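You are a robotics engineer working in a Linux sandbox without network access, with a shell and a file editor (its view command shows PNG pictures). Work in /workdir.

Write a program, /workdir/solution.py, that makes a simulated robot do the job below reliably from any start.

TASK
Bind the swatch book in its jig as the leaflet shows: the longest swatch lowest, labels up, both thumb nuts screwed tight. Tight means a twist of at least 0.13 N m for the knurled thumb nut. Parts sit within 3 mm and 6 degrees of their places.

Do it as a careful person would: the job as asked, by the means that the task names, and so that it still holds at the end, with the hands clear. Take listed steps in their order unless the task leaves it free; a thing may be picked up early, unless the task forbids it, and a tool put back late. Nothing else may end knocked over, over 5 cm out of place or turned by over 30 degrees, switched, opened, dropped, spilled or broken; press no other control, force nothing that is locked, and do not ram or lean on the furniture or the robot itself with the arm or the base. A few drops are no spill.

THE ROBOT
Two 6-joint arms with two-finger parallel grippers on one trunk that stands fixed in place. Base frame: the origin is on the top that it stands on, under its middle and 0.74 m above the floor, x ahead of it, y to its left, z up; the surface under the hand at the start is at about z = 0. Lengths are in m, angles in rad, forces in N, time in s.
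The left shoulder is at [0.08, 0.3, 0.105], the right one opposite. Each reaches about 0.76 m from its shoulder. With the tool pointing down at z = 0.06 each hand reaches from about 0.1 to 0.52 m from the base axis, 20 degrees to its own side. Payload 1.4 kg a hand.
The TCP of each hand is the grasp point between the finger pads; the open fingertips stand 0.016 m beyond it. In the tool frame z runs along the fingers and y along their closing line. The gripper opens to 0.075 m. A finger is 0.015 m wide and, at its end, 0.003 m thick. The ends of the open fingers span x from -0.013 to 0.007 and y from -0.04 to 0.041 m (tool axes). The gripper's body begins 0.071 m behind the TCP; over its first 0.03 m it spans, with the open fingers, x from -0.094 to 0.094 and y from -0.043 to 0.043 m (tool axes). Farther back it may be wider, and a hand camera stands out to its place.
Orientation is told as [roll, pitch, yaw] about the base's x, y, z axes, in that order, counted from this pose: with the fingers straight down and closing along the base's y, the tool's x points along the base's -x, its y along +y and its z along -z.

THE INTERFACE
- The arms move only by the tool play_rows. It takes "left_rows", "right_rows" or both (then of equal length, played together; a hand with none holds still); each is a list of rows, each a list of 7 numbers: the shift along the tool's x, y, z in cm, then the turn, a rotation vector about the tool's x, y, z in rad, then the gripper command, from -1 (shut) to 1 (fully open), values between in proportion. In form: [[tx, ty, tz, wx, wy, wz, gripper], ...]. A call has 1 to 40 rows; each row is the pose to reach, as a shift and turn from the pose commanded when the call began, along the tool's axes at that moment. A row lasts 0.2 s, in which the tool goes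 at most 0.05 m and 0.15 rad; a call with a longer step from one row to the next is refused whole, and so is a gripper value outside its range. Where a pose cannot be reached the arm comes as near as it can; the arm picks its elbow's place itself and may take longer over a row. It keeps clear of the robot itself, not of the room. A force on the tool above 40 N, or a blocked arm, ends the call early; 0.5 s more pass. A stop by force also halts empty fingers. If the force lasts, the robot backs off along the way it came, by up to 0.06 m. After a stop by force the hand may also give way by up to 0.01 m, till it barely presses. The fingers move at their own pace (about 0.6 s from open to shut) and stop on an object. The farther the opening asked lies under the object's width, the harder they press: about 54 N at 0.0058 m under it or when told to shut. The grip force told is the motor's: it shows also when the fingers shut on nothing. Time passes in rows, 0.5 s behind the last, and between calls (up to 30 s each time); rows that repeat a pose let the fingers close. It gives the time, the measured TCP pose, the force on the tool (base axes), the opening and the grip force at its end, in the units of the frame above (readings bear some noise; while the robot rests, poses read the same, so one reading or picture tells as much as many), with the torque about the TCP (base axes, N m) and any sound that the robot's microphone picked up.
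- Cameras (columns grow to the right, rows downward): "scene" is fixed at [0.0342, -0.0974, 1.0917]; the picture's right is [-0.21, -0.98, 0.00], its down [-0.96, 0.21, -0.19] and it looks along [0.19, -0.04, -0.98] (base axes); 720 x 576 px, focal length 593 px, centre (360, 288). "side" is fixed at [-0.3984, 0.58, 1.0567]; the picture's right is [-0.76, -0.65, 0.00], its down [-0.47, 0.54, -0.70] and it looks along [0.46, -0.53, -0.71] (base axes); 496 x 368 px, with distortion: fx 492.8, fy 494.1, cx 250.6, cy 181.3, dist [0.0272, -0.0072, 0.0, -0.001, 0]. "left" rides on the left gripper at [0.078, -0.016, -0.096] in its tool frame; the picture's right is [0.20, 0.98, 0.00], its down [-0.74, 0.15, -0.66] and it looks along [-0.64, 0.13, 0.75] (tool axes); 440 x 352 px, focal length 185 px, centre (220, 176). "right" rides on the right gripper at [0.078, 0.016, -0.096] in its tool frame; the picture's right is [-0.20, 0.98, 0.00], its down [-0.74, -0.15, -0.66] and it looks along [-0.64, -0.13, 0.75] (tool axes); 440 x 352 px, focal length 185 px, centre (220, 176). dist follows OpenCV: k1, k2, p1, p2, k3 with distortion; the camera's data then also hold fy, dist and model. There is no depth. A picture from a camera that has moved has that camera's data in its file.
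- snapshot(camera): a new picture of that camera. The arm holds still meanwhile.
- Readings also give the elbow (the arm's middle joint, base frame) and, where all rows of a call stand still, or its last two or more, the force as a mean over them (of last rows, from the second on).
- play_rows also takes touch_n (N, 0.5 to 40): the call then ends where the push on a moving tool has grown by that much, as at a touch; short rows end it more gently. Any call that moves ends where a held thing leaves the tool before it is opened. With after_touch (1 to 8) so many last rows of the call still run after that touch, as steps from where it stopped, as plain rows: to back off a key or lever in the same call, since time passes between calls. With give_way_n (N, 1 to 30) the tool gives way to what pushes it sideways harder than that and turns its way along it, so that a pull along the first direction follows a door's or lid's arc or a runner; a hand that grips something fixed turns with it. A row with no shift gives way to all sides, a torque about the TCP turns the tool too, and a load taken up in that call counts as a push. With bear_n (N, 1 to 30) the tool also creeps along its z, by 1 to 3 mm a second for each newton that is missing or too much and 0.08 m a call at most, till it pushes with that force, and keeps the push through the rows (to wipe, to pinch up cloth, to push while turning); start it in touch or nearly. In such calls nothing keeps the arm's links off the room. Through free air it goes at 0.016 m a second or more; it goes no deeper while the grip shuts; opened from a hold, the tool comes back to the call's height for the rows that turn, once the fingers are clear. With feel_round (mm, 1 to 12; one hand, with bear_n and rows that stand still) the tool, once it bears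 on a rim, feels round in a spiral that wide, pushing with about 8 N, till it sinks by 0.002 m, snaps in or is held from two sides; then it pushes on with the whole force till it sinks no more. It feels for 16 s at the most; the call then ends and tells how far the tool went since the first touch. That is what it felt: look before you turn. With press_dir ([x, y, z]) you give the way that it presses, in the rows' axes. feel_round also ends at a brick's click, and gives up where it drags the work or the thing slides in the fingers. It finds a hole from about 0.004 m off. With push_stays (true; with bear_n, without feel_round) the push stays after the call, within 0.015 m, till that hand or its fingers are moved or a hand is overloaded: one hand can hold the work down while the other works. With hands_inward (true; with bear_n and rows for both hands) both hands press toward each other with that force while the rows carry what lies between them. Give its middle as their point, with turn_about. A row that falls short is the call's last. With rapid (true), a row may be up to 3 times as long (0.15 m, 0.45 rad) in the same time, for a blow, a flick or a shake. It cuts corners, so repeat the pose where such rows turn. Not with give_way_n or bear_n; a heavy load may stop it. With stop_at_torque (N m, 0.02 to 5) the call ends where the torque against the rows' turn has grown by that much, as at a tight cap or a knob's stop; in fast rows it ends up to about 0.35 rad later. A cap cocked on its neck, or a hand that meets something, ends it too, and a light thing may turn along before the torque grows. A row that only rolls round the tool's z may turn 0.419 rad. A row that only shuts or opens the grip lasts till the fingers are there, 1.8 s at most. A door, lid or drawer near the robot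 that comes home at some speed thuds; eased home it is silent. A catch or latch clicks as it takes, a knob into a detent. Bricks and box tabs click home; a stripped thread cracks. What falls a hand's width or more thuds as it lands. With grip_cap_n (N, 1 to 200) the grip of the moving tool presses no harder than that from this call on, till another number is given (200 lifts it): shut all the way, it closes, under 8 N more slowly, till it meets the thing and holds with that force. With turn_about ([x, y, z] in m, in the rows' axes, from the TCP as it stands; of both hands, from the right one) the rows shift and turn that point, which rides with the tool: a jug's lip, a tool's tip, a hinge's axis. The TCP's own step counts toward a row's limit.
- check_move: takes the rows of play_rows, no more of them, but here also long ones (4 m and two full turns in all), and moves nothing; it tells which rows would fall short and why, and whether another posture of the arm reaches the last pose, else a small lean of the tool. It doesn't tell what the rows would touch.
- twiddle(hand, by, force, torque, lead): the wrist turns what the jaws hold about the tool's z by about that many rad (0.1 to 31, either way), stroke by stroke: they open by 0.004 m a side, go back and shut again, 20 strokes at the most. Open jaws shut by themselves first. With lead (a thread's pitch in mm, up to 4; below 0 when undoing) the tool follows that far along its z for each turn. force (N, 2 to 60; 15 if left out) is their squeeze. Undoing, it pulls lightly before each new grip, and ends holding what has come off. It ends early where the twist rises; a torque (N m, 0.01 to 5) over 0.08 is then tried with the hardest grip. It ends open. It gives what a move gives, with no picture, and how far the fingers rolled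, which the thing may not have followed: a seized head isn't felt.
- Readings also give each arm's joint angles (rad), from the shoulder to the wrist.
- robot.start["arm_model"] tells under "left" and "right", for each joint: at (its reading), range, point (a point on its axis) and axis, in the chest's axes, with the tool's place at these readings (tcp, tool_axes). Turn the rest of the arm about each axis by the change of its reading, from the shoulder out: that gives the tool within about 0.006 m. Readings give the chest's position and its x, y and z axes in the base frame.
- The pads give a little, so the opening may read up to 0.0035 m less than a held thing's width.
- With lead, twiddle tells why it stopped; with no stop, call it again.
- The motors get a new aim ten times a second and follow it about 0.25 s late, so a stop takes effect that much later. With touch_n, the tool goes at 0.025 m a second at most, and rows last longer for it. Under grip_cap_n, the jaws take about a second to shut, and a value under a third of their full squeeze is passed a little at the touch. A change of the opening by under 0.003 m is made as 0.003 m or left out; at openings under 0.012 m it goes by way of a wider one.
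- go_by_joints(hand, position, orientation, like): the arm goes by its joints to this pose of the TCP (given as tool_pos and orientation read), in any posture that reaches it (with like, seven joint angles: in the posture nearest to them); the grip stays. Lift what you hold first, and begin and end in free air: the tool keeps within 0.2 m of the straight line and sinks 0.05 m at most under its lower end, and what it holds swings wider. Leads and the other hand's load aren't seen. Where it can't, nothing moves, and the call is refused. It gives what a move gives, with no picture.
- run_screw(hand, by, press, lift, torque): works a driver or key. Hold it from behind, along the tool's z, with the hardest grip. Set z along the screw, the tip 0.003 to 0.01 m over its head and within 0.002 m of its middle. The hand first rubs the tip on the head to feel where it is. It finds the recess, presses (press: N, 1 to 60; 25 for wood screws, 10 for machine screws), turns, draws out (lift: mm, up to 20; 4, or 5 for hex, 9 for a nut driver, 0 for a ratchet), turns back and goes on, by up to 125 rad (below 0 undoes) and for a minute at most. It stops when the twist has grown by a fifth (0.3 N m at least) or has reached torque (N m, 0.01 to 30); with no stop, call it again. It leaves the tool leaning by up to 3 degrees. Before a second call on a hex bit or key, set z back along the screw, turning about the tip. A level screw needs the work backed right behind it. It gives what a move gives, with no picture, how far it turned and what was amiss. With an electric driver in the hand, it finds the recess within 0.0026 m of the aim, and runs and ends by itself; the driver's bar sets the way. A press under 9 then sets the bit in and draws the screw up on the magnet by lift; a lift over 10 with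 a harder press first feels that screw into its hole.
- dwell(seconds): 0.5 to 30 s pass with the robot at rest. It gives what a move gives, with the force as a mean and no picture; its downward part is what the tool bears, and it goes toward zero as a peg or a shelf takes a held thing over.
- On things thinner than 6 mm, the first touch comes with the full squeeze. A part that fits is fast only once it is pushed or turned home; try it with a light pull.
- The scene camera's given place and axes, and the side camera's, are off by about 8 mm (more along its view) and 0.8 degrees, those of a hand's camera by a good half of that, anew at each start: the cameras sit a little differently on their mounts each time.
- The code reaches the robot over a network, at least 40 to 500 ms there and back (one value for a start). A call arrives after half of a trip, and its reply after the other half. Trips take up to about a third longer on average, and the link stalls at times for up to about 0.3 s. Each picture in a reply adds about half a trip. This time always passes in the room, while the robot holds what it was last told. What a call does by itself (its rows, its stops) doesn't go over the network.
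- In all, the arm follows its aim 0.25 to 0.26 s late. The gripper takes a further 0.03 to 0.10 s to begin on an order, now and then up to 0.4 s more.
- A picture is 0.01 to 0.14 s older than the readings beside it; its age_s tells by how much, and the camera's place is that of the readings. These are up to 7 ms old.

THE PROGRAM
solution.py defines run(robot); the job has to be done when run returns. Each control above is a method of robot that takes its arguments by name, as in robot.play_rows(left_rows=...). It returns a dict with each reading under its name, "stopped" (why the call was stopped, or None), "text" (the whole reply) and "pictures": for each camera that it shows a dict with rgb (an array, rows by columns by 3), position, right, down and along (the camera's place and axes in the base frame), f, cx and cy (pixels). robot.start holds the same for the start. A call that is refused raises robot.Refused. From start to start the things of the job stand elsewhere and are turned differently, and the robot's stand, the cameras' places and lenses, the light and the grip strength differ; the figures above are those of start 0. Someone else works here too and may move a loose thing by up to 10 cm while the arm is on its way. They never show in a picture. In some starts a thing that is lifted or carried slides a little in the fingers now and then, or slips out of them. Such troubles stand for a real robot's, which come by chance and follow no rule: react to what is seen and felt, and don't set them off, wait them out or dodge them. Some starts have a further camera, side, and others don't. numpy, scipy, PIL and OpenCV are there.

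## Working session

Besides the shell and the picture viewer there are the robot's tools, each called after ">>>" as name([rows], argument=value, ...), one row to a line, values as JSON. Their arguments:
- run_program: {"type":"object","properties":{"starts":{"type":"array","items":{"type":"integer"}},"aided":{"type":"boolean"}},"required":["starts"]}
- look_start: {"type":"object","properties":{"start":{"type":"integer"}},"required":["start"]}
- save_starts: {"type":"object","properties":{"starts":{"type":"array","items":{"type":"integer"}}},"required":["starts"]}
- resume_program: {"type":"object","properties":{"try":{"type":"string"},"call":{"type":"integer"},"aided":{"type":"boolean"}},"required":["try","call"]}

Start 0 reads:
t: 0.0
left_tool_pos: [0.3987, 0.2919, 0.1154]
left_orientation: [-0.021, 0.0, 0.005]
left_ft_force: [0.2, -0.2, -0.5]
left_wrist_torque: [-0.01, -0.04, 0.03]
left_opening: 0.0749
left_grasp_force: 0.0
left_joint angles: [0.01, 0.433, 0.0, 1.335, 1.374, 1.55, 0.016]
left_elbow: [0.191, 0.299, 0.3451]
right_tool_pos: [0.4002, -0.2917, 0.122]
right_orientation: [0.023, 0.003, -0.009]
right_ft_force: [-0.7, 0.4, -0.7]
right_wrist_torque: [-0.02, -0.04, 0.0]
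right_opening: 0.0749
right_grasp_force: 0.1
right_joint angles: [0.01, 0.445, 0.0, 1.29, 1.408, 1.548, 0.021]
right_elbow: [0.1939, -0.2979, 0.3429]
chest position: [-0.0, 0.0002, 0.105]
chest axes: [[1.0, 0.0, 0.0], [0.0, 1.0, 0.0], [0.0, 0.0, 1.0]]
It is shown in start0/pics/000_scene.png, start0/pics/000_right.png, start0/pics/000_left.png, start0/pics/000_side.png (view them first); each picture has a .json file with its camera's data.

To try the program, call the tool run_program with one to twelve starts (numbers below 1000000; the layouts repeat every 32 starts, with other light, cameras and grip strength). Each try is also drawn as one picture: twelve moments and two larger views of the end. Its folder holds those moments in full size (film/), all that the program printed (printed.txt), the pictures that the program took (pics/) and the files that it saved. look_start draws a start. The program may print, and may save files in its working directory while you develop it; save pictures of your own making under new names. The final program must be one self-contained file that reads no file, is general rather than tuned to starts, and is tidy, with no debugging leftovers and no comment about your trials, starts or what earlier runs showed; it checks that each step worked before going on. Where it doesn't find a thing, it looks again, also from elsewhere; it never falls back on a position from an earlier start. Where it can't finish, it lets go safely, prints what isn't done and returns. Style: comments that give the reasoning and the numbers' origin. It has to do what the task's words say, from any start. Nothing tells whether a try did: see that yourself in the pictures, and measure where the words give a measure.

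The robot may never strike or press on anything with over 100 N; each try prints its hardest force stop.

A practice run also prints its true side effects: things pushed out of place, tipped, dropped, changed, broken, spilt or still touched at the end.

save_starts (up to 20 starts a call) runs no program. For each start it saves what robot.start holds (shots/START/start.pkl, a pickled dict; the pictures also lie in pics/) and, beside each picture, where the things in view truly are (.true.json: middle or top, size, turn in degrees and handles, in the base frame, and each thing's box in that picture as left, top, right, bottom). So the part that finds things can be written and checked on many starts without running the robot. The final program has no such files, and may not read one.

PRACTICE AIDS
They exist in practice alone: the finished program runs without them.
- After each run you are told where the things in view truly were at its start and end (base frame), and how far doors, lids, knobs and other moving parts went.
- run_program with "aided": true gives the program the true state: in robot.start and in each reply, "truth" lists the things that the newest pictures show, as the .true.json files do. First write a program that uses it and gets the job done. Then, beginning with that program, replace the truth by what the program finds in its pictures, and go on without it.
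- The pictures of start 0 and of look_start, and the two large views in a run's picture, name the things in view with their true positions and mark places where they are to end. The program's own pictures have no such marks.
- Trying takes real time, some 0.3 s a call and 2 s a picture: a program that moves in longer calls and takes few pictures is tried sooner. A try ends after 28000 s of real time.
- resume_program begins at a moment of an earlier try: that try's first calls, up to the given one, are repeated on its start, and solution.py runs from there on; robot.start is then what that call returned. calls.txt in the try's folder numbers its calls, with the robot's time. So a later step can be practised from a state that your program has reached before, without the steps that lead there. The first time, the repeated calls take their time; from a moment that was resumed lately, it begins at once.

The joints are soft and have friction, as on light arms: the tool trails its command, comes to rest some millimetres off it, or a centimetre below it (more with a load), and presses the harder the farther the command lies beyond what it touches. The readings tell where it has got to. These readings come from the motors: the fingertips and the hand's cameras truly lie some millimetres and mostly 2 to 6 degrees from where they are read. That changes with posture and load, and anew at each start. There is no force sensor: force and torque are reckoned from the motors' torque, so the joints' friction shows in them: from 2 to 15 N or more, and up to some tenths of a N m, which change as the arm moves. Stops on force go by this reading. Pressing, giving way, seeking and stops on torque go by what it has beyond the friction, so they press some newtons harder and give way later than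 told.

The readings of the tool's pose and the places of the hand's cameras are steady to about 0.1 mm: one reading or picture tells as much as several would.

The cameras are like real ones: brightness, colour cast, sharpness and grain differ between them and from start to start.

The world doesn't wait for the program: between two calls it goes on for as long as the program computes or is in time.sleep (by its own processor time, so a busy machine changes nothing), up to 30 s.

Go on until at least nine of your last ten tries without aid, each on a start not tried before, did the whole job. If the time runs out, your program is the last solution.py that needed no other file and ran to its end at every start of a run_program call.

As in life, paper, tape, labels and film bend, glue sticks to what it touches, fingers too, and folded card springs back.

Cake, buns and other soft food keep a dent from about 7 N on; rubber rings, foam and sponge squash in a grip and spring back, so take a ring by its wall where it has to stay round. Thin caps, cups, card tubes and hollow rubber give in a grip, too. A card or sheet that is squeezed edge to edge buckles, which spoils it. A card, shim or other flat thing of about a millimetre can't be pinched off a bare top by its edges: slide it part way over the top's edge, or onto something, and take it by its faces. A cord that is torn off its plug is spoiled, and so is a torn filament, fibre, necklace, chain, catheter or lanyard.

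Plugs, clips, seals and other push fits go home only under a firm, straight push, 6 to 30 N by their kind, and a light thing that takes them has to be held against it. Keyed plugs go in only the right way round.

```bash
cd /workdir; ls -laR . | head -50; for f in start0/pics/*.json; do echo $f; cat $f; echo; done; nproc; free -g; python3 -c "import cv2, scipy, numpy; print(cv2.__version__, scipy.__version__, numpy.__version__)"; pip list 2>/dev/null
```

```text
.:
total 16
drwxr-xr-x  4 agent agent 4096 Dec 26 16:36 .
drwxr-xr-x 22 root  root  4096 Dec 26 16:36 ..
drwxr-xr-x  2 agent agent 4096 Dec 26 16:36 pics
drwxr-xr-x  3 agent agent 4096 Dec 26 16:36 start0

./pics:
total 8
drwxr-xr-x 2 agent agent 4096 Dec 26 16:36 .
drwxr-xr-x 4 agent agent 4096 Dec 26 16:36 ..

./start0:
total 12
drwxr-xr-x 3 agent agent 4096 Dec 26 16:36 .
drwxr-xr-x 4 agent agent 4096 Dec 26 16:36 ..
drwxr-xr-x 2 agent agent 4096 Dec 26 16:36 pics

./start0/pics:
total 1292
drwxr-xr-x 2 agent agent   4096 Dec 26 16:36 .
drwxr-xr-x 3 agent agent   4096 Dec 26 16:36 ..
-rw-r--r-- 1 agent agent    197 Jan  1  1970 000_left.json
-rw-r--r-- 1 agent agent 184865 Jan  1  1970 000_left.png
-rw-r--r-- 1 agent agent    197 Jan  1  1970 000_right.json
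-rw-r--r-- 1 agent agent 209772 Jan  1  1970 000_right.png
-rw-r--r-- 1 agent agent    200 Jan  1  1970 000_scene.json
-rw-r--r-- 1 agent agent 629910 Jan  1  1970 000_scene.png
-rw-r--r-- 1 agent agent    272 Jan  1  1970 000_side.json
-rw-r--r-- 1 agent agent 264207 Jan  1  1970 000_side.png
start0/pics/000_left.json
{"position": [0.3202, 0.2771, 0.2125], "right": [-0.2071, 0.9781, -0.0213], "down": [0.738, 0.1705, 0.653], "along": [0.6423, 0.1196, -0.7571], "f": 185.1, "cx": 220.0, "cy": 176.0, "age_s": 0.041}
start0/pics/000_right.json
{"position": [0.323, -0.2773, 0.2193], "right": [0.2124, 0.977, 0.0201], "down": [0.7392, -0.1741, 0.6506], "along": [0.6391, -0.1233, -0.7591], "f": 185.1, "cx": 220.0, "cy": 176.0, "age_s": 0.05}
start0/pics/000_scene.json
{"position": [0.0342, -0.0974, 1.0917], "right": [-0.2149, -0.9766, 0.0], "down": [-0.9583, 0.2108, -0.1929], "along": [0.1884, -0.0414, -0.9812], "f": 593.4, "cx": 360.0, "cy": 288.0, "age_s": 0.028}
start0/pics/000_side.json
{"position": [-0.3984, 0.58, 1.0567], "right": [-0.7577, -0.6526, 0.0], "down": [-0.4658, 0.5409, -0.7003], "along": [0.457, -0.5307, -0.7138], "f": 492.8, "cx": 250.6, "cy": 181.3, "fy": 494.1, "dist": [0.0272, -0.0072, 0.0, -0.001, 0], "model": "radial", "age_s": 0.046}
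2
               total        used        free      shared  buff/cache   available
Mem:               3           0           3           0           0           3
Swap:              0           0           0
4.12.0 1.16.1 2.3.5
```

View /workdir/start0/pics/000_scene.png

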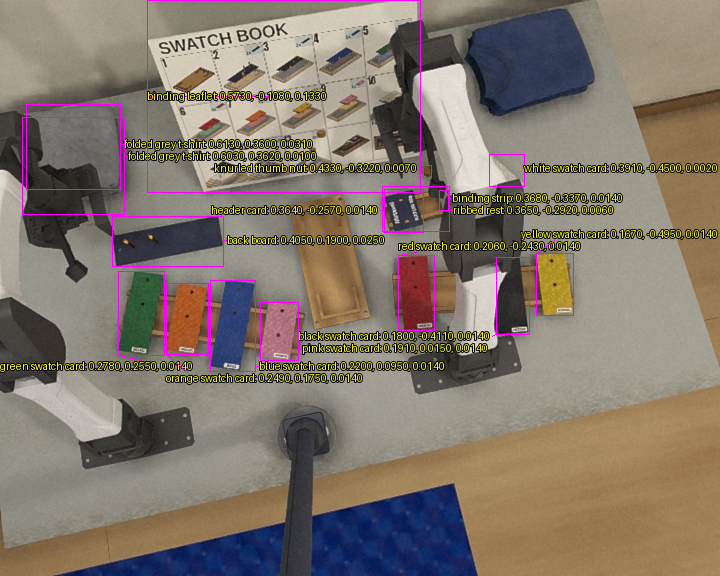

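View /workdir/start0/pics/000_right.png

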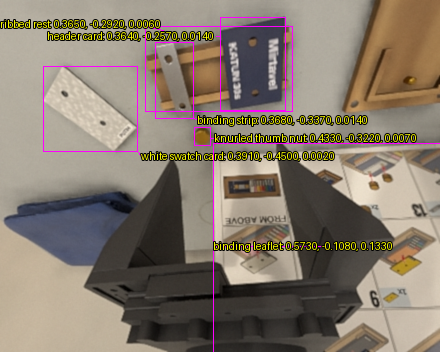

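View /workdir/start0/pics/000_left.png

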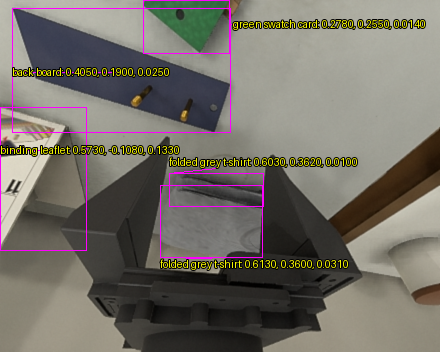

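View /workdir/start0/pics/000_side.png

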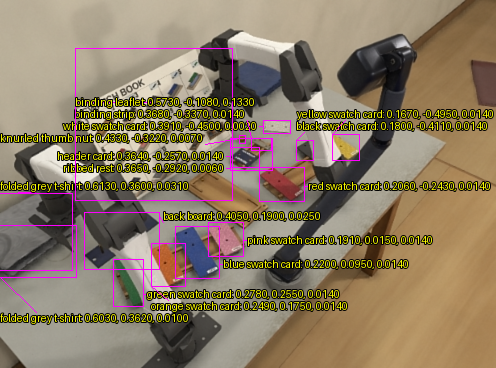

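>>> save_starts(starts=[0,1,2,3,4,5,6,7,8,9,10,11,12,13,14,15])

```text
shots/0: start.pkl, pics/000_scene.true.json, pics/000_right.true.json, pics/000_left.true.json, pics/000_side.true.json
shots/1: start.pkl, pics/000_scene.true.json, pics/000_right.true.json, pics/000_left.true.json, pics/000_side.true.json
shots/2: start.pkl, pics/000_scene.true.json, pics/000_right.true.json, pics/000_left.true.json, pics/000_side.true.json
shots/3: start.pkl, pics/000_scene.true.json, pics/000_right.true.json, pics/000_left.true.json, pics/000_side.true.json
shots/4: start.pkl, pics/000_scene.true.json, pics/000_right.true.json, pics/000_left.true.json, pics/000_side.true.json
shots/5: start.pkl, pics/000_scene.true.json, pics/000_right.true.json, pics/000_left.true.json, pics/000_side.true.json
shots/6: start.pkl, pics/000_scene.true.json, pics/000_right.true.json, pics/000_left.true.json, pics/000_side.true.json
shots/7: start.pkl, pics/000_scene.true.json, pics/000_right.true.json, pics/000_left.true.json, pics/000_side.true.json
shots/8: start.pkl, pics/000_scene.true.json, pics/000_right.true.json, pics/000_left.true.json, pics/000_side.true.json
shots/9: start.pkl, pics/000_scene.true.json, pics/000_right.true.json, pics/000_left.true.json, pics/000_side.true.json
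shots/10: start.pkl, pics/000_scene.true.json, pics/000_right.true.json, pics/000_left.true.json, pics/000_side.true.json
shots/11: start.pkl, pics/000_scene.true.json, pics/000_right.true.json, pics/000_left.true.json, pics/000_side.true.json
shots/12: start.pkl, pics/000_scene.true.json, pics/000_right.true.json, pics/000_left.true.json, pics/000_side.true.json
shots/13: start.pkl, pics/000_scene.true.json, pics/000_right.true.json, pics/000_left.true.json, pics/000_side.true.json
shots/14: start.pkl, pics/000_scene.true.json, pics/000_right.true.json, pics/000_left.true.json, pics/000_side.true.json
shots/15: start.pkl, pics/000_scene.true.json, pics/000_right.true.json, pics/000_left.true.json, pics/000_side.true.json
```

```bash
cd /workdir; ls -la shots/0 shots/0/pics; cat shots/0/pics/000_scene.true.json; echo; cat shots/0/pics/000_right.true.json; python3 -c "
import pickle
d=pickle.load(open('shots/0/start.pkl','rb'))
for k,v in d.items():
    if k=='pictures':
        for c,p in v.items(): print(c,{a:(b if a!='rgb' else b.shape) for a,b in p.items()})
    else: print(k,repr(v))
"
```

```text
shots/0:
total 2676
drwxr-xr-x  3 agent agent    4096 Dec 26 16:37 .
drwxr-xr-x 18 agent agent    4096 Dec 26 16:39 ..
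drwxr-xr-x  2 agent agent    4096 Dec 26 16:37 pics
-rw-r--r--  1 agent agent 2726168 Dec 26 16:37 start.pkl

shots/0/pics:
total 1284
drwxr-xr-x 2 agent agent   4096 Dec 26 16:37 .
drwxr-xr-x 3 agent agent   4096 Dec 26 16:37 ..
-rw-r--r-- 1 agent agent    197 Jan  1  1970 000_left.json
-rw-r--r-- 1 agent agent 182892 Jan  1  1970 000_left.png
-rw-r--r-- 1 agent agent   2527 Jan  1  1970 000_left.true.json
-rw-r--r-- 1 agent agent    197 Jan  1  1970 000_right.json
-rw-r--r-- 1 agent agent 203074 Jan  1  1970 000_right.png
-rw-r--r-- 1 agent agent   2560 Jan  1  1970 000_right.true.json
-rw-r--r-- 1 agent agent    200 Jan  1  1970 000_scene.json
-rw-r--r-- 1 agent agent 635416 Jan  1  1970 000_scene.png
-rw-r--r-- 1 agent agent   2851 Jan  1  1970 000_scene.true.json
-rw-r--r-- 1 agent agent    272 Jan  1  1970 000_side.json
-rw-r--r-- 1 agent agent 245242 Jan  1  1970 000_side.png
-rw-r--r-- 1 agent agent   2848 Jan  1  1970 000_side.true.json
{"time_s": 0.0, "things": [{"name": "back board", "centre": [0.405, 0.19, 0.025], "size": [0.06, 0.202, 0.05], "yaw": -1.0, "tilt": 0, "foot_top_z": [0.0, 0.05], "box": [112, 216, 223, 266]}, {"name": "black swatch card", "centre": [0.18, -0.411, 0.014], "size": [0.054, 0.172, 0.004], "yaw": -99.0, "tilt": 0, "foot_top_z": [0.012, 0.016], "box": [496, 257, 529, 334]}, {"name": "blue swatch card", "centre": [0.22, 0.095, 0.014], "size": [0.054, 0.16, 0.004], "yaw": -110.0, "tilt": 0, "foot_top_z": [0.012, 0.016], "box": [210, 280, 255, 371]}, {"name": "green swatch card", "centre": [0.278, 0.255, 0.014], "size": [0.054, 0.148, 0.004], "yaw": -110.0, "tilt": 0, "foot_top_z": [0.012, 0.016], "box": [118, 271, 164, 355]}, {"name": "red swatch card", "centre": [0.206, -0.243, 0.014], "size": [0.054, 0.136, 0.004], "yaw": -99.0, "tilt":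 0, "foot_top_z": [0.012, 0.016], "box": [398, 255, 434, 330]}, {"name": "orange swatch card", "centre": [0.249, 0.175, 0.014], "size": [0.054, 0.124, 0.004], "yaw": -110.0, "tilt": 0, "foot_top_z": [0.012, 0.016], "box": [166, 283, 208, 354]}, {"name": "yellow swatch card", "centre": [0.167, -0.495, 0.014], "size": [0.054, 0.112, 0.004], "yaw": -99.0, "tilt": 0, "foot_top_z": [0.012, 0.016], "box": [536, 253, 573, 315]}, {"name": "pink swatch card", "centre": [0.191, 0.015, 0.014], "size": [0.054, 0.1, 0.004], "yaw": -110.0, "tilt": 0, "foot_top_z": [0.012, 0.016], "box": [260, 302, 298, 360]}, {"name": "white swatch card", "centre": [0.391, -0.45, 0.002], "size": [0.054, 0.088, 0.004], "yaw": 123.0, "tilt": 0, "foot_top_z": [0.0, 0.004], "box": [489, 154, 524, 186]}, {"name": "header card", "centre": [0.364, -0.257, 0.014], "size": [0.056, 0.071, 0.003], "yaw": -87.0, "tilt": 0, "foot_top_z": [0.012, 0.015], "box": [384, 189, 423, 232]}, {"name": "binding strip", "centre": [0.368, -0.337, 0.014], "size": [0.018, 0.068, 0.004], "yaw": -87.0, "tilt": 0, "foot_top_z": [0.012, 0.016], "box": [439, 190, 448, 210]}, {"name": "knurled thumb nut", "centre": [0.433, -0.322, 0.007], "size": [0.02, 0.019, 0.013], "yaw": -139.0, "tilt": 0, "foot_top_z": [0.0, 0.013], "box": [423, 165, 431, 177]}, {"name": "ribbed rest", "centre": [0.365, -0.292, 0.006], "size": [0.14, 0.056, 0.012], "yaw": -87.0, "tilt": 0, "foot_top_z": [0.0, 0.012], "box": [382, 186, 449, 231]}, {"name": "folded grey t-shirt", "centre": [0.613, 0.36, 0.031], "size": [0.189, 0.229, 0.021], "yaw": -3.0, "tilt": 0, "foot_top_z": [0.018, 0.043], "box": [26, 104, 120, 189]}, {"name": "folded grey t-shirt", "centre": [0.603, 0.362, 0.01], "size": [0.189, 0.229, 0.021], "yaw": -2.0, "tilt": 0, "foot_top_z": [-0.002, 0.022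], "box": [22, 117, 124, 214]}, {"name": "binding leaflet", "centre": [0.573, -0.108, 0.133], "size": [0.42, 0.193, 0.265], "yaw": -92.0, "tilt": 0, "foot_top_z": [0.0, 0.265], "box": [147, 0, 420, 192]}]}
{"time_s": 0.0, "things": [{"name": "back board", "centre": [0.405, 0.19, 0.025], "size": [0.06, 0.202, 0.05], "yaw": -1.0, "tilt": 0, "foot_top_z": [0.0, 0.05]}, {"name": "black swatch card", "centre": [0.18, -0.411, 0.014], "size": [0.054, 0.172, 0.004], "yaw": -99.0, "tilt": 0, "foot_top_z": [0.012, 0.016]}, {"name": "blue swatch card", "centre": [0.22, 0.095, 0.014], "size": [0.054, 0.16, 0.004], "yaw": -110.0, "tilt": 0, "foot_top_z": [0.012, 0.016]}, {"name": "green swatch card", "centre": [0.278, 0.255, 0.014], "size": [0.054, 0.148, 0.004], "yaw": -110.0, "tilt": 0, "foot_top_z": [0.012, 0.016]}, {"name": "red swatch card", "centre": [0.206, -0.243, 0.014], "size": [0.054, 0.136, 0.004], "yaw": -99.0, "tilt": 0, "foot_top_z": [0.012, 0.016]}, {"name": "orange swatch card", "centre": [0.249, 0.175, 0.014], "size": [0.054, 0.124, 0.004], "yaw": -110.0, "tilt": 0, "foot_top_z": [0.012, 0.016]}, {"name": "yellow swatch card", "centre": [0.167, -0.495, 0.014], "size": [0.054, 0.112, 0.004], "yaw": -99.0, "tilt": 0, "foot_top_z": [0.012, 0.016]}, {"name": "pink swatch card", "centre": [0.191, 0.015, 0.014], "size": [0.054, 0.1, 0.004], "yaw": -110.0, "tilt": 0, "foot_top_z": [0.012, 0.016]}, {"name": "white swatch card", "centre": [0.391, -0.45, 0.002], "size": [0.054, 0.088, 0.004], "yaw": 123.0, "tilt": 0, "foot_top_z": [0.0, 0.004], "box": [43, 66, 137, 151]}, {"name": "header card", "centre": [0.364, -0.257, 0.014], "size": [0.056, 0.071, 0.003], "yaw": -87.0, "tilt": 0, "foot_top_z": [0.012, 0.015], "box": [220, 17, 285, 110]}, {"name": "binding strip", "centre":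 [0.368, -0.337, 0.014], "size": [0.018, 0.068, 0.004], "yaw": -87.0, "tilt": 0, "foot_top_z": [0.012, 0.016], "box": [155, 42, 193, 118]}, {"name": "knurled thumb nut", "centre": [0.433, -0.322, 0.007], "size": [0.02, 0.019, 0.013], "yaw": -139.0, "tilt": 0, "foot_top_z": [0.0, 0.013], "box": [194, 127, 210, 145]}, {"name": "ribbed rest", "centre": [0.365, -0.292, 0.006], "size": [0.14, 0.056, 0.012], "yaw": -87.0, "tilt": 0, "foot_top_z": [0.0, 0.012], "box": [145, 26, 292, 111]}, {"name": "folded grey t-shirt", "centre": [0.613, 0.36, 0.031], "size": [0.189, 0.229, 0.021], "yaw": -3.0, "tilt": 0, "foot_top_z": [0.018, 0.043]}, {"name": "folded grey t-shirt", "centre": [0.603, 0.362, 0.01], "size": [0.189, 0.229, 0.021], "yaw": -2.0, "tilt": 0, "foot_top_z": [-0.002, 0.022]}, {"name": "binding leaflet", "centre": [0.573, -0.108, 0.133], "size": [0.42, 0.193, 0.265], "yaw": -92.0, "tilt": 0, "foot_top_z": [0.0, 0.265], "box": [213, 143, 440, 352]}]}stopped None
text 't: 0.0\nleft_tool_pos: [0.3987, 0.2919, 0.1154]\nleft_orientation: [-0.021, 0.0, 0.005]\nleft_ft_force: [0.2, -0.2, -0.5]\nleft_wrist_torque: [-0.01, -0.04, 0.03]\nleft_opening: 0.0749\nleft_grasp_force: 0.0\nleft_joint angles: [0.01, 0.433, 0.0, 1.335, 1.374, 1.55, 0.016]\nleft_elbow: [0.191, 0.299, 0.3451]\nright_tool_pos: [0.4002, -0.2917, 0.122]\nright_orientation: [0.023, 0.003, -0.009]\nright_ft_force: [-0.7, 0.4, -0.7]\nright_wrist_torque: [-0.02, -0.04, 0.0]\nright_opening: 0.0749\nright_grasp_force: 0.1\nright_joint angles: [0.01, 0.445, 0.0, 1.29, 1.408, 1.548, 0.021]\nright_elbow: [0.1939, -0.2979, 0.3429]\nchest position: [-0.0, 0.0002, 0.105]\nchest axes: [[1.0, 0.0, 0.0], [0.0, 1.0, 0.0], [0.0, 0.0, 1.0]]'
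t 0.0
left_tool_pos [0.3987, 0.2919, 0.1154]
left_orientation [-0.021, 0.0, 0.005]
left_ft_force [0.2, -0.2, -0.5]
left_wrist_torque [-0.01, -0.04, 0.03]
left_opening 0.0749
left_grasp_force 0.0
left_joint angles [0.01, 0.433, 0.0, 1.335, 1.374, 1.55, 0.016]
left_elbow [0.191, 0.299, 0.3451]
right_tool_pos [0.4002, -0.2917, 0.122]
right_orientation [0.023, 0.003, -0.009]
right_ft_force [-0.7, 0.4, -0.7]
right_wrist_torque [-0.02, -0.04, 0.0]
right_opening 0.0749
right_grasp_force 0.1
right_joint angles [0.01, 0.445, 0.0, 1.29, 1.408, 1.548, 0.021]
right_elbow [0.1939, -0.2979, 0.3429]
chest position [-0.0, 0.0002, 0.105]
chest axes [[1.0, 0.0, 0.0], [0.0, 1.0, 0.0], [0.0, 0.0, 1.0]]
scene {'position': array([ 0.0342, -0.0974,  1.0917]), 'right': array([-0.2149, -0.9766,  0.    ]), 'down': array([-0.9583,  0.2108, -0.1929]), 'along': array([ 0.1884, -0.0414, -0.9812]), 'f': 593.4, 'cx': 360.0, 'cy': 288.0, 'age_s': 0.028, 'rgb': (576, 720, 3)}
right {'position': array([ 0.323 , -0.2773,  0.2193]), 'right': array([0.2124, 0.977 , 0.0201]), 'down': array([ 0.7392, -0.1741,  0.6506]), 'along': array([ 0.6391, -0.1233, -0.7591]), 'f': 185.1, 'cx': 220.0, 'cy': 176.0, 'age_s': 0.05, 'rgb': (352, 440, 3)}
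left {'position': array([0.3202, 0.2771, 0.2125]), 'right': array([-0.2071,  0.9781, -0.0213]), 'down': array([0.738 , 0.1705, 0.653 ]), 'along': array([ 0.6423,  0.1196, -0.7571]), 'f': 185.1, 'cx': 220.0, 'cy': 176.0, 'age_s': 0.041, 'rgb': (352, 440, 3)}
side {'position': array([-0.3984,  0.58  ,  1.0567]), 'right': array([-0.7577, -0.6526,  0.    ]), 'down': array([-0.4658,  0.5409, -0.7003]), 'along': array([ 0.457 , -0.5307, -0.7138]), 'f': 492.8, 'cx': 250.6, 'cy': 181.3, 'fy': 494.1, 'dist': array([ 0.0272, -0.0072,  0.    , -0.001 ,  0.    ]), 'model': 'radial', 'age_s': 0.046, 'rgb': (368, 496, 3)}
arm_model {'left': {'at': [0.01134, 0.43214, 0.0, 1.3357, 1.37323, 1.5495, 0.01606], 'range': [[-2.58309, 3.01942], [-1.53589, 2.05949], [0.0, 0.0], [0.03491, 3.05433], [-1.53589, 1.53589], [0.03491, 3.10669], [-2.05949, 2.05949]], 'point': [[0.06, 0.3, -0.0409], [0.08, 0.2997, 0.0], [0.08, 0.2997, 0.0], [0.1906, 0.2985, 0.2398], [0.4426, 0.2957, 0.2506], [0.4821, 0.2952, 0.1766], [0.4426, 0.2949, 0.1413]], 'axis': [[0.0, 0.0, -1.0], [0.0113, 0.9999, 0.0], [0.0, 0.0, 0.0], [0.0113, 0.9999, 0.0], [0.0113, 0.9999, 0.0], [0.9999, -0.0113, 0.0004], [-0.0002, 0.0212, 0.9998]], 'slides': [False, False, False, False, False, False, False], 'tcp': [0.3986, 0.2919, 0.0104], 'tool_axes': [[-1.0, -0.0048, -0.0001], [-0.0048, 0.9998, -0.0212], [0.0002, -0.0212, -0.9998]]}, 'right': {'at': [0.01117, 0.44506, 0.0, 1.29032, 1.40935, 1.54881, 0.02025], 'range': [[-2.58309, 3.01942], [-1.53589, 2.05949], [0.0, 0.0], [0.03491, 3.05433], [-1.53589, 1.53589], [0.03491, 3.10669], [-2.05949, 2.05949]], 'point': [[0.06, -0.3, -0.0409], [0.08, -0.2998, 0.0], [0.08, -0.2998, 0.0], [0.1936, -0.2985, 0.2383], [0.4451, -0.2957, 0.2574], [0.4844, -0.2953, 0.1833], [0.4448, -0.2949, 0.1481]], 'axis':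 [[0.0, 0.0, 1.0], [-0.0112, 0.9999, 0.0], [0.0, 0.0, 0.0], [-0.0112, 0.9999, 0.0], [-0.0112, 0.9999, 0.0], [-0.9999, -0.0112, 0.003], [-0.0032, 0.022, -0.9998]], 'slides': [False, False, False, False, False, False, False], 'tcp': [0.4004, -0.2916, 0.0173], 'tool_axes': [[-1.0, 0.009, 0.0034], [0.0091, 0.9997, 0.0219], [-0.0032, 0.022, -0.9998]]}}
```

>>> save_starts(starts=[16,17,18,19,20,21,22,23,24,25,26,27,28,29,30,31])

```text
shots/16: start.pkl, pics/000_scene.true.json, pics/000_right.true.json, pics/000_left.true.json, pics/000_side.true.json
shots/17: start.pkl, pics/000_scene.true.json, pics/000_right.true.json, pics/000_left.true.json, pics/000_side.true.json
shots/18: start.pkl, pics/000_scene.true.json, pics/000_right.true.json, pics/000_left.true.json, pics/000_side.true.json
shots/19: start.pkl, pics/000_scene.true.json, pics/000_right.true.json, pics/000_left.true.json, pics/000_side.true.json
shots/20: start.pkl, pics/000_scene.true.json, pics/000_right.true.json, pics/000_left.true.json, pics/000_side.true.json
shots/21: start.pkl, pics/000_scene.true.json, pics/000_right.true.json, pics/000_left.true.json, pics/000_side.true.json
shots/22: start.pkl, pics/000_scene.true.json, pics/000_right.true.json, pics/000_left.true.json, pics/000_side.true.json
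shots/23: start.pkl, pics/000_scene.true.json, pics/000_right.true.json, pics/000_left.true.json, pics/000_side.true.json
shots/24: start.pkl, pics/000_scene.true.json, pics/000_right.true.json, pics/000_left.true.json, pics/000_side.true.json
shots/25: start.pkl, pics/000_scene.true.json, pics/000_right.true.json, pics/000_left.true.json, pics/000_side.true.json
shots/26: start.pkl, pics/000_scene.true.json, pics/000_right.true.json, pics/000_left.true.json, pics/000_side.true.json
shots/27: start.pkl, pics/000_scene.true.json, pics/000_right.true.json, pics/000_left.true.json, pics/000_side.true.json
shots/28: start.pkl, pics/000_scene.true.json, pics/000_right.true.json, pics/000_left.true.json, pics/000_side.true.json
shots/29: start.pkl, pics/000_scene.true.json, pics/000_right.true.json, pics/000_left.true.json, pics/000_side.true.json
shots/30: start.pkl, pics/000_scene.true.json, pics/000_right.true.json, pics/000_left.true.json, pics/000_side.true.json
shots/31: start.pkl, pics/000_scene.true.json, pics/000_right.true.json, pics/000_left.true.json, pics/000_side.true.json
```

```bash
cd /workdir; mkdir -p v; cat > crop.py <<'E'
import sys,cv2
# crop.py in out x0 y0 x1 y1 scale
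a=sys.argv
im=cv2.imread(a[1]); x0,y0,x1,y1=map(int,a[3:7]); s=float(a[7])
c=cv2.resize(im[y0:y1,x0:x1],None,fx=s,fy=s,interpolation=cv2.INTER_CUBIC)
cv2.imwrite(a[2],c)
E
python3 crop.py shots/0/pics/000_scene.png v/a.png 90 0 600 400 2.6; python3 crop.py shots/0/pics/000_scene.png v/b.png 140 0 430 200 4.5; python3 crop.py shots/0/pics/000_right.png v/c.png 0 0 440 352 3
```

```text
(no output)
```

View /workdir/v/a.png

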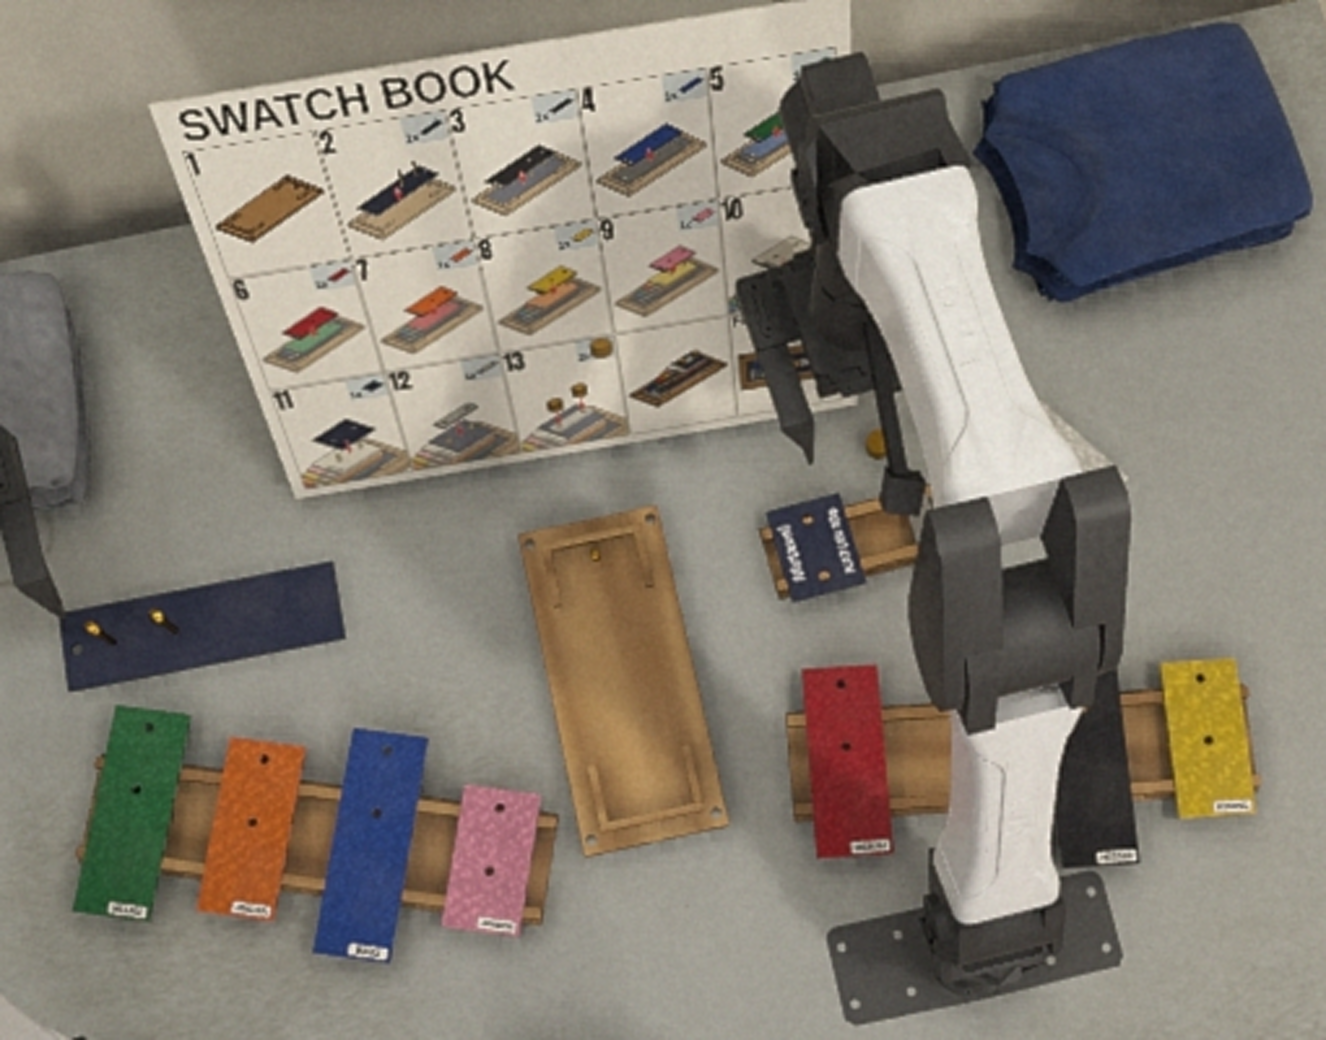

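View /workdir/v/b.png

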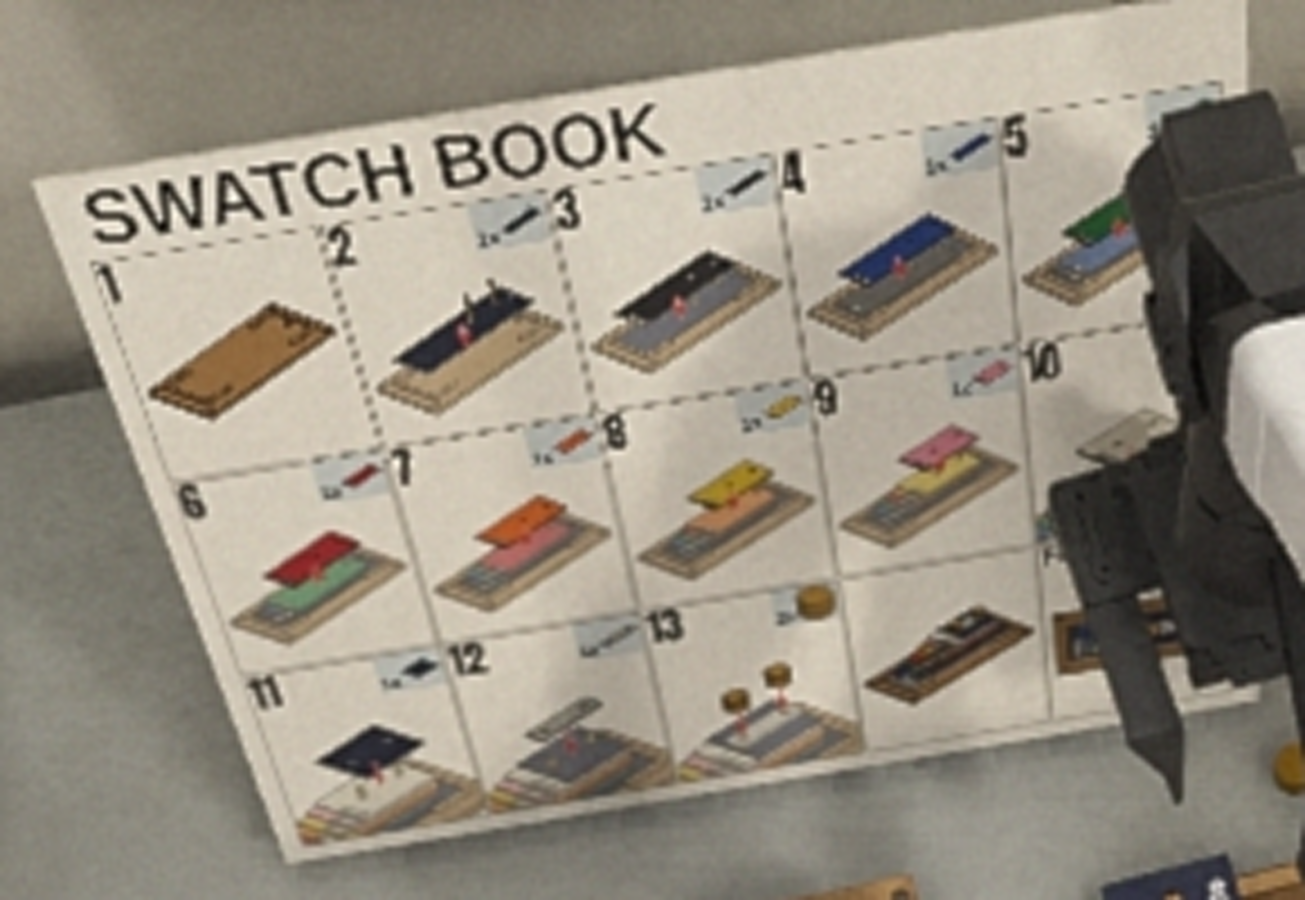

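View /workdir/v/c.png

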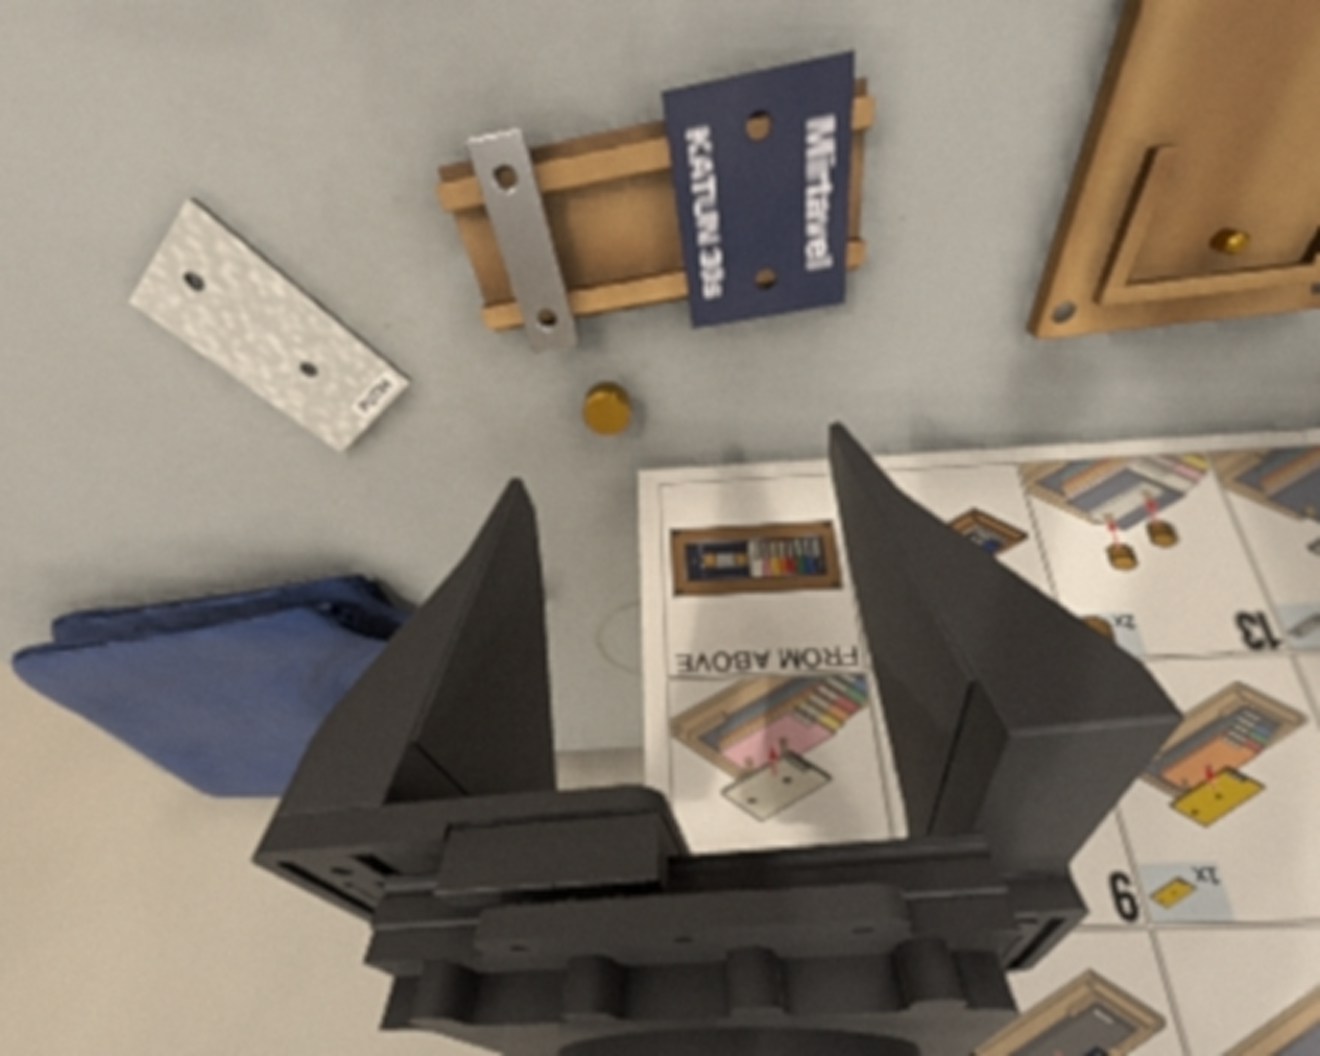

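```bash
cd /workdir; cat > mont.py <<'E'
import sys,cv2,numpy as np
def mont(ims,cols):
    h=max(i.shape[0] for i in ims); w=max(i.shape[1] for i in ims)
    rows=(len(ims)+cols-1)//cols
    o=np.zeros((rows*h,cols*w,3),np.uint8)
    for k,i in enumerate(ims):
        o[(k//cols)*h:(k//cols)*h+i.shape[0],(k%cols)*w:(k%cols)*w+i.shape[1]]=i
    return o
if __name__=='__main__':
    out=sys.argv[1]; cols=int(sys.argv[2]); s=float(sys.argv[3])
    ims=[]
    for f in sys.argv[4:]:
        i=cv2.imread(f); i=cv2.resize(i,None,fx=s,fy=s,interpolation=cv2.INTER_AREA if s<1 else cv2.INTER_CUBIC)
        cv2.putText(i,f[-32:],(4,14),0,0.45,(0,255,255),1); ims.append(i)
    cv2.imwrite(out,mont(ims,cols))
E
python3 mont.py v/a.png 3 0.9 shots/{1,2,3,4,5,6}/pics/000_scene.png; python3 mont.py v/b.png 3 0.9 shots/{7,8,9,10,11,12}/pics/000_scene.png
python3 - <<'E'
import json
for s in range(32):
    T={}
    seen=[]
    for c in ['scene','left','right','side']:
        try: d=json.load(open(f'shots/{s}/pics/000_{c}.true.json'))
        except: continue
        for t in d['things']:
            k=(t['name'],tuple(t['centre']))
            if k not in seen: seen.append(k); T[k]=t
    print(s, '; '.join(f"{k[0].replace(' swatch card','').replace('knurled thumb ','')} {int(t['centre'][0]*1000)},{int(t['centre'][1]*1000)},{int(t['centre'][2]*1000)} {int(t['yaw'])}"+(f" L{int(t['size'][1]*1000)}" if 'swatch' in k[0] else '') for k,t in T.items() if s<10)) if s<10 else None
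E
```

```text
0 back board 405,190,25 -1; black 180,-411,14 -99 L172; blue 220,95,14 -110 L160; green 278,255,14 -110 L148; red 206,-243,14 -99 L136; orange 249,175,14 -110 L124; yellow 167,-495,14 -99 L112; pink 191,15,14 -110 L100; white 391,-450,2 123 L88; header card 364,-257,14 -87; binding strip 368,-337,14 -87; nut 433,-322,7 -139; ribbed rest 365,-292,6 -87; folded grey t-shirt 613,360,31 -3; folded grey t-shirt 603,362,10 -2; binding leaflet 573,-108,133 -92
1 back board 347,168,25 -5; black 266,-323,14 -93 L172; blue 190,181,14 -99 L160; green 217,349,14 -99 L148; red 276,-154,14 -93 L136; orange 204,265,14 -99 L124; yellow 261,-408,14 -93 L112; pink 177,97,14 -99 L100; white 138,-96,2 19 L88; header card 435,-173,14 -107; binding strip 413,-250,14 -107; nut 412,-427,7 -2; nut 453,-414,7 -97; ribbed rest 425,-207,6 -107; ribbed rest 269,-279,6 -93; ribbed rest 197,220,6 -99
2 back board 431,383,25 175; black 160,-93,14 -86 L172; blue 208,389,14 -98 L160; green 231,558,14 -98 L148; red 150,76,14 -86 L136; orange 220,474,14 -98 L124; yellow 165,-178,14 -86 L112; pink 196,305,14 -98 L100; white 407,-156,2 71 L88; header card 370,67,14 -100; binding strip 357,-12,14 -100; nut 394,-287,7 126; nut 439,145,7 12; binding leaflet 608,227,133 -91; folded blue t-shirt 605,-260,31 3; folded blue t-shirt 603,-253,10 3
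3 back board 364,393,25 -21; black 184,-98,14 -90 L172; blue 195,400,14 -89 L160; green 192,569,14 -89 L148; red 183,72,14 -90 L136; orange 193,485,14 -89 L124; yellow 184,-183,14 -90 L112; pink 196,315,14 -89 L100; white 136,-18,12 41 L88; header card 393,39,14 -125; binding strip 346,-27,14 -125; nut 413,-127,7 -80; nut 290,-264,7 129; binding leaflet 566,224,133 -87; folded blue t-shirt 605,-260,31 3; folded blue t-shirt 603,-253,10 3
4 back board 378,235,25 -5; black 234,-305,14 -81 L172; blue 240,189,14 -80 L160; green 210,356,14 -80 L148; red 208,-137,14 -81 L136; orange 225,272,14 -80 L124; yellow 248,-389,14 -81 L112; pink 256,105,14 -80 L100; white 421,-102,17 63 L88; header card 393,-121,14 -92; binding strip 391,-201,14 -92; nut 366,-396,7 13; nut 371,-262,7 93; ribbed rest 392,-156,6 -92; ribbed rest 233,228,6 -80; ribbed rest 227,-260,6 -81
5 back board 360,163,25 12; black 286,-329,14 -85 L172; blue 187,229,14 -93 L160; green 197,398,14 -93 L148; red 272,-159,14 -85 L136; orange 192,313,14 -93 L124; yellow 293,-413,14 -85 L112; pink 182,144,14 -93 L100; white 541,-270,2 92 L88; header card 400,-130,14 -90; binding strip 400,-210,14 -90; nut 469,-57,7 -63; nut 84,-135,7 99; ribbed rest 282,-284,6 -85; ribbed rest 400,-165,6 -90; ribbed rest 189,268,6 -93
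6 back board 403,367,25 -3; black 171,-102,14 -92 L172; blue 215,413,14 -111 L160; green 275,572,14 -111 L148; red 177,68,14 -92 L136; orange 245,492,14 -111 L124; yellow 168,-187,14 -92 L112; pink 184,333,14 -111 L100; white 328,-169,2 -110 L88; header card 411,102,14 -92; binding strip 408,22,14 -92; nut 457,-210,7 -9; nut 372,-68,7 120; folded blue t-shirt 605,-260,31 3; folded blue t-shirt 603,-253,10 3; binding leaflet 586,118,133 -83
7 back board 397,451,25 7; black 166,-82,14 -90 L172; blue 245,394,14 -88 L160; green 241,564,14 -88 L148; red 167,88,14 -90 L136; orange 243,479,14 -88 L124; yellow 166,-167,14 -90 L112; pink 248,309,14 -88 L100; white 350,-226,2 -176 L88; header card 366,56,14 -121; binding strip 325,-13,14 -121; nut 444,37,7 107; nut 456,157,7 -98; binding leaflet 599,209,133 -90; folded blue t-shirt 605,-260,31 3; ribbed rest 244,434,6 -88
8 back board 388,170,25 164; black 247,-523,14 -88 L172; blue 168,20,14 -102 L160; green 203,187,14 -102 L148; red 241,-353,14 -88 L136; orange 186,104,14 -102 L124; yellow 250,-608,14 -88 L112; pink 151,-63,14 -102 L100; white 274,-439,14 93 L88; header card 418,-326,14 -101; binding strip 403,-405,14 -101; nut 433,-582,7 137; nut 578,-473,7 -84; ribbed rest 412,-360,6 -101; binding leaflet 593,-223,133 -89; folded grey t-shirt 613,260,31 -3
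9 back board 411,100,25 -168; black 255,-378,14 -90 L172; blue 234,105,14 -101 L160; green 266,272,14 -101 L148; red 254,-208,14 -90 L136; orange 250,188,14 -101 L124; yellow 256,-463,14 -90 L112; pink 218,21,14 -101 L100; white 401,-413,2 14 L88; header card 405,-221,14 -110; binding strip 377,-296,14 -110; nut 75,-496,7 -137; nut 390,-590,7 -147; ribbed rest 392,-254,6 -110; ribbed rest 255,-333,6 -90; folded grey t-shirt 613,360,31 -3
```

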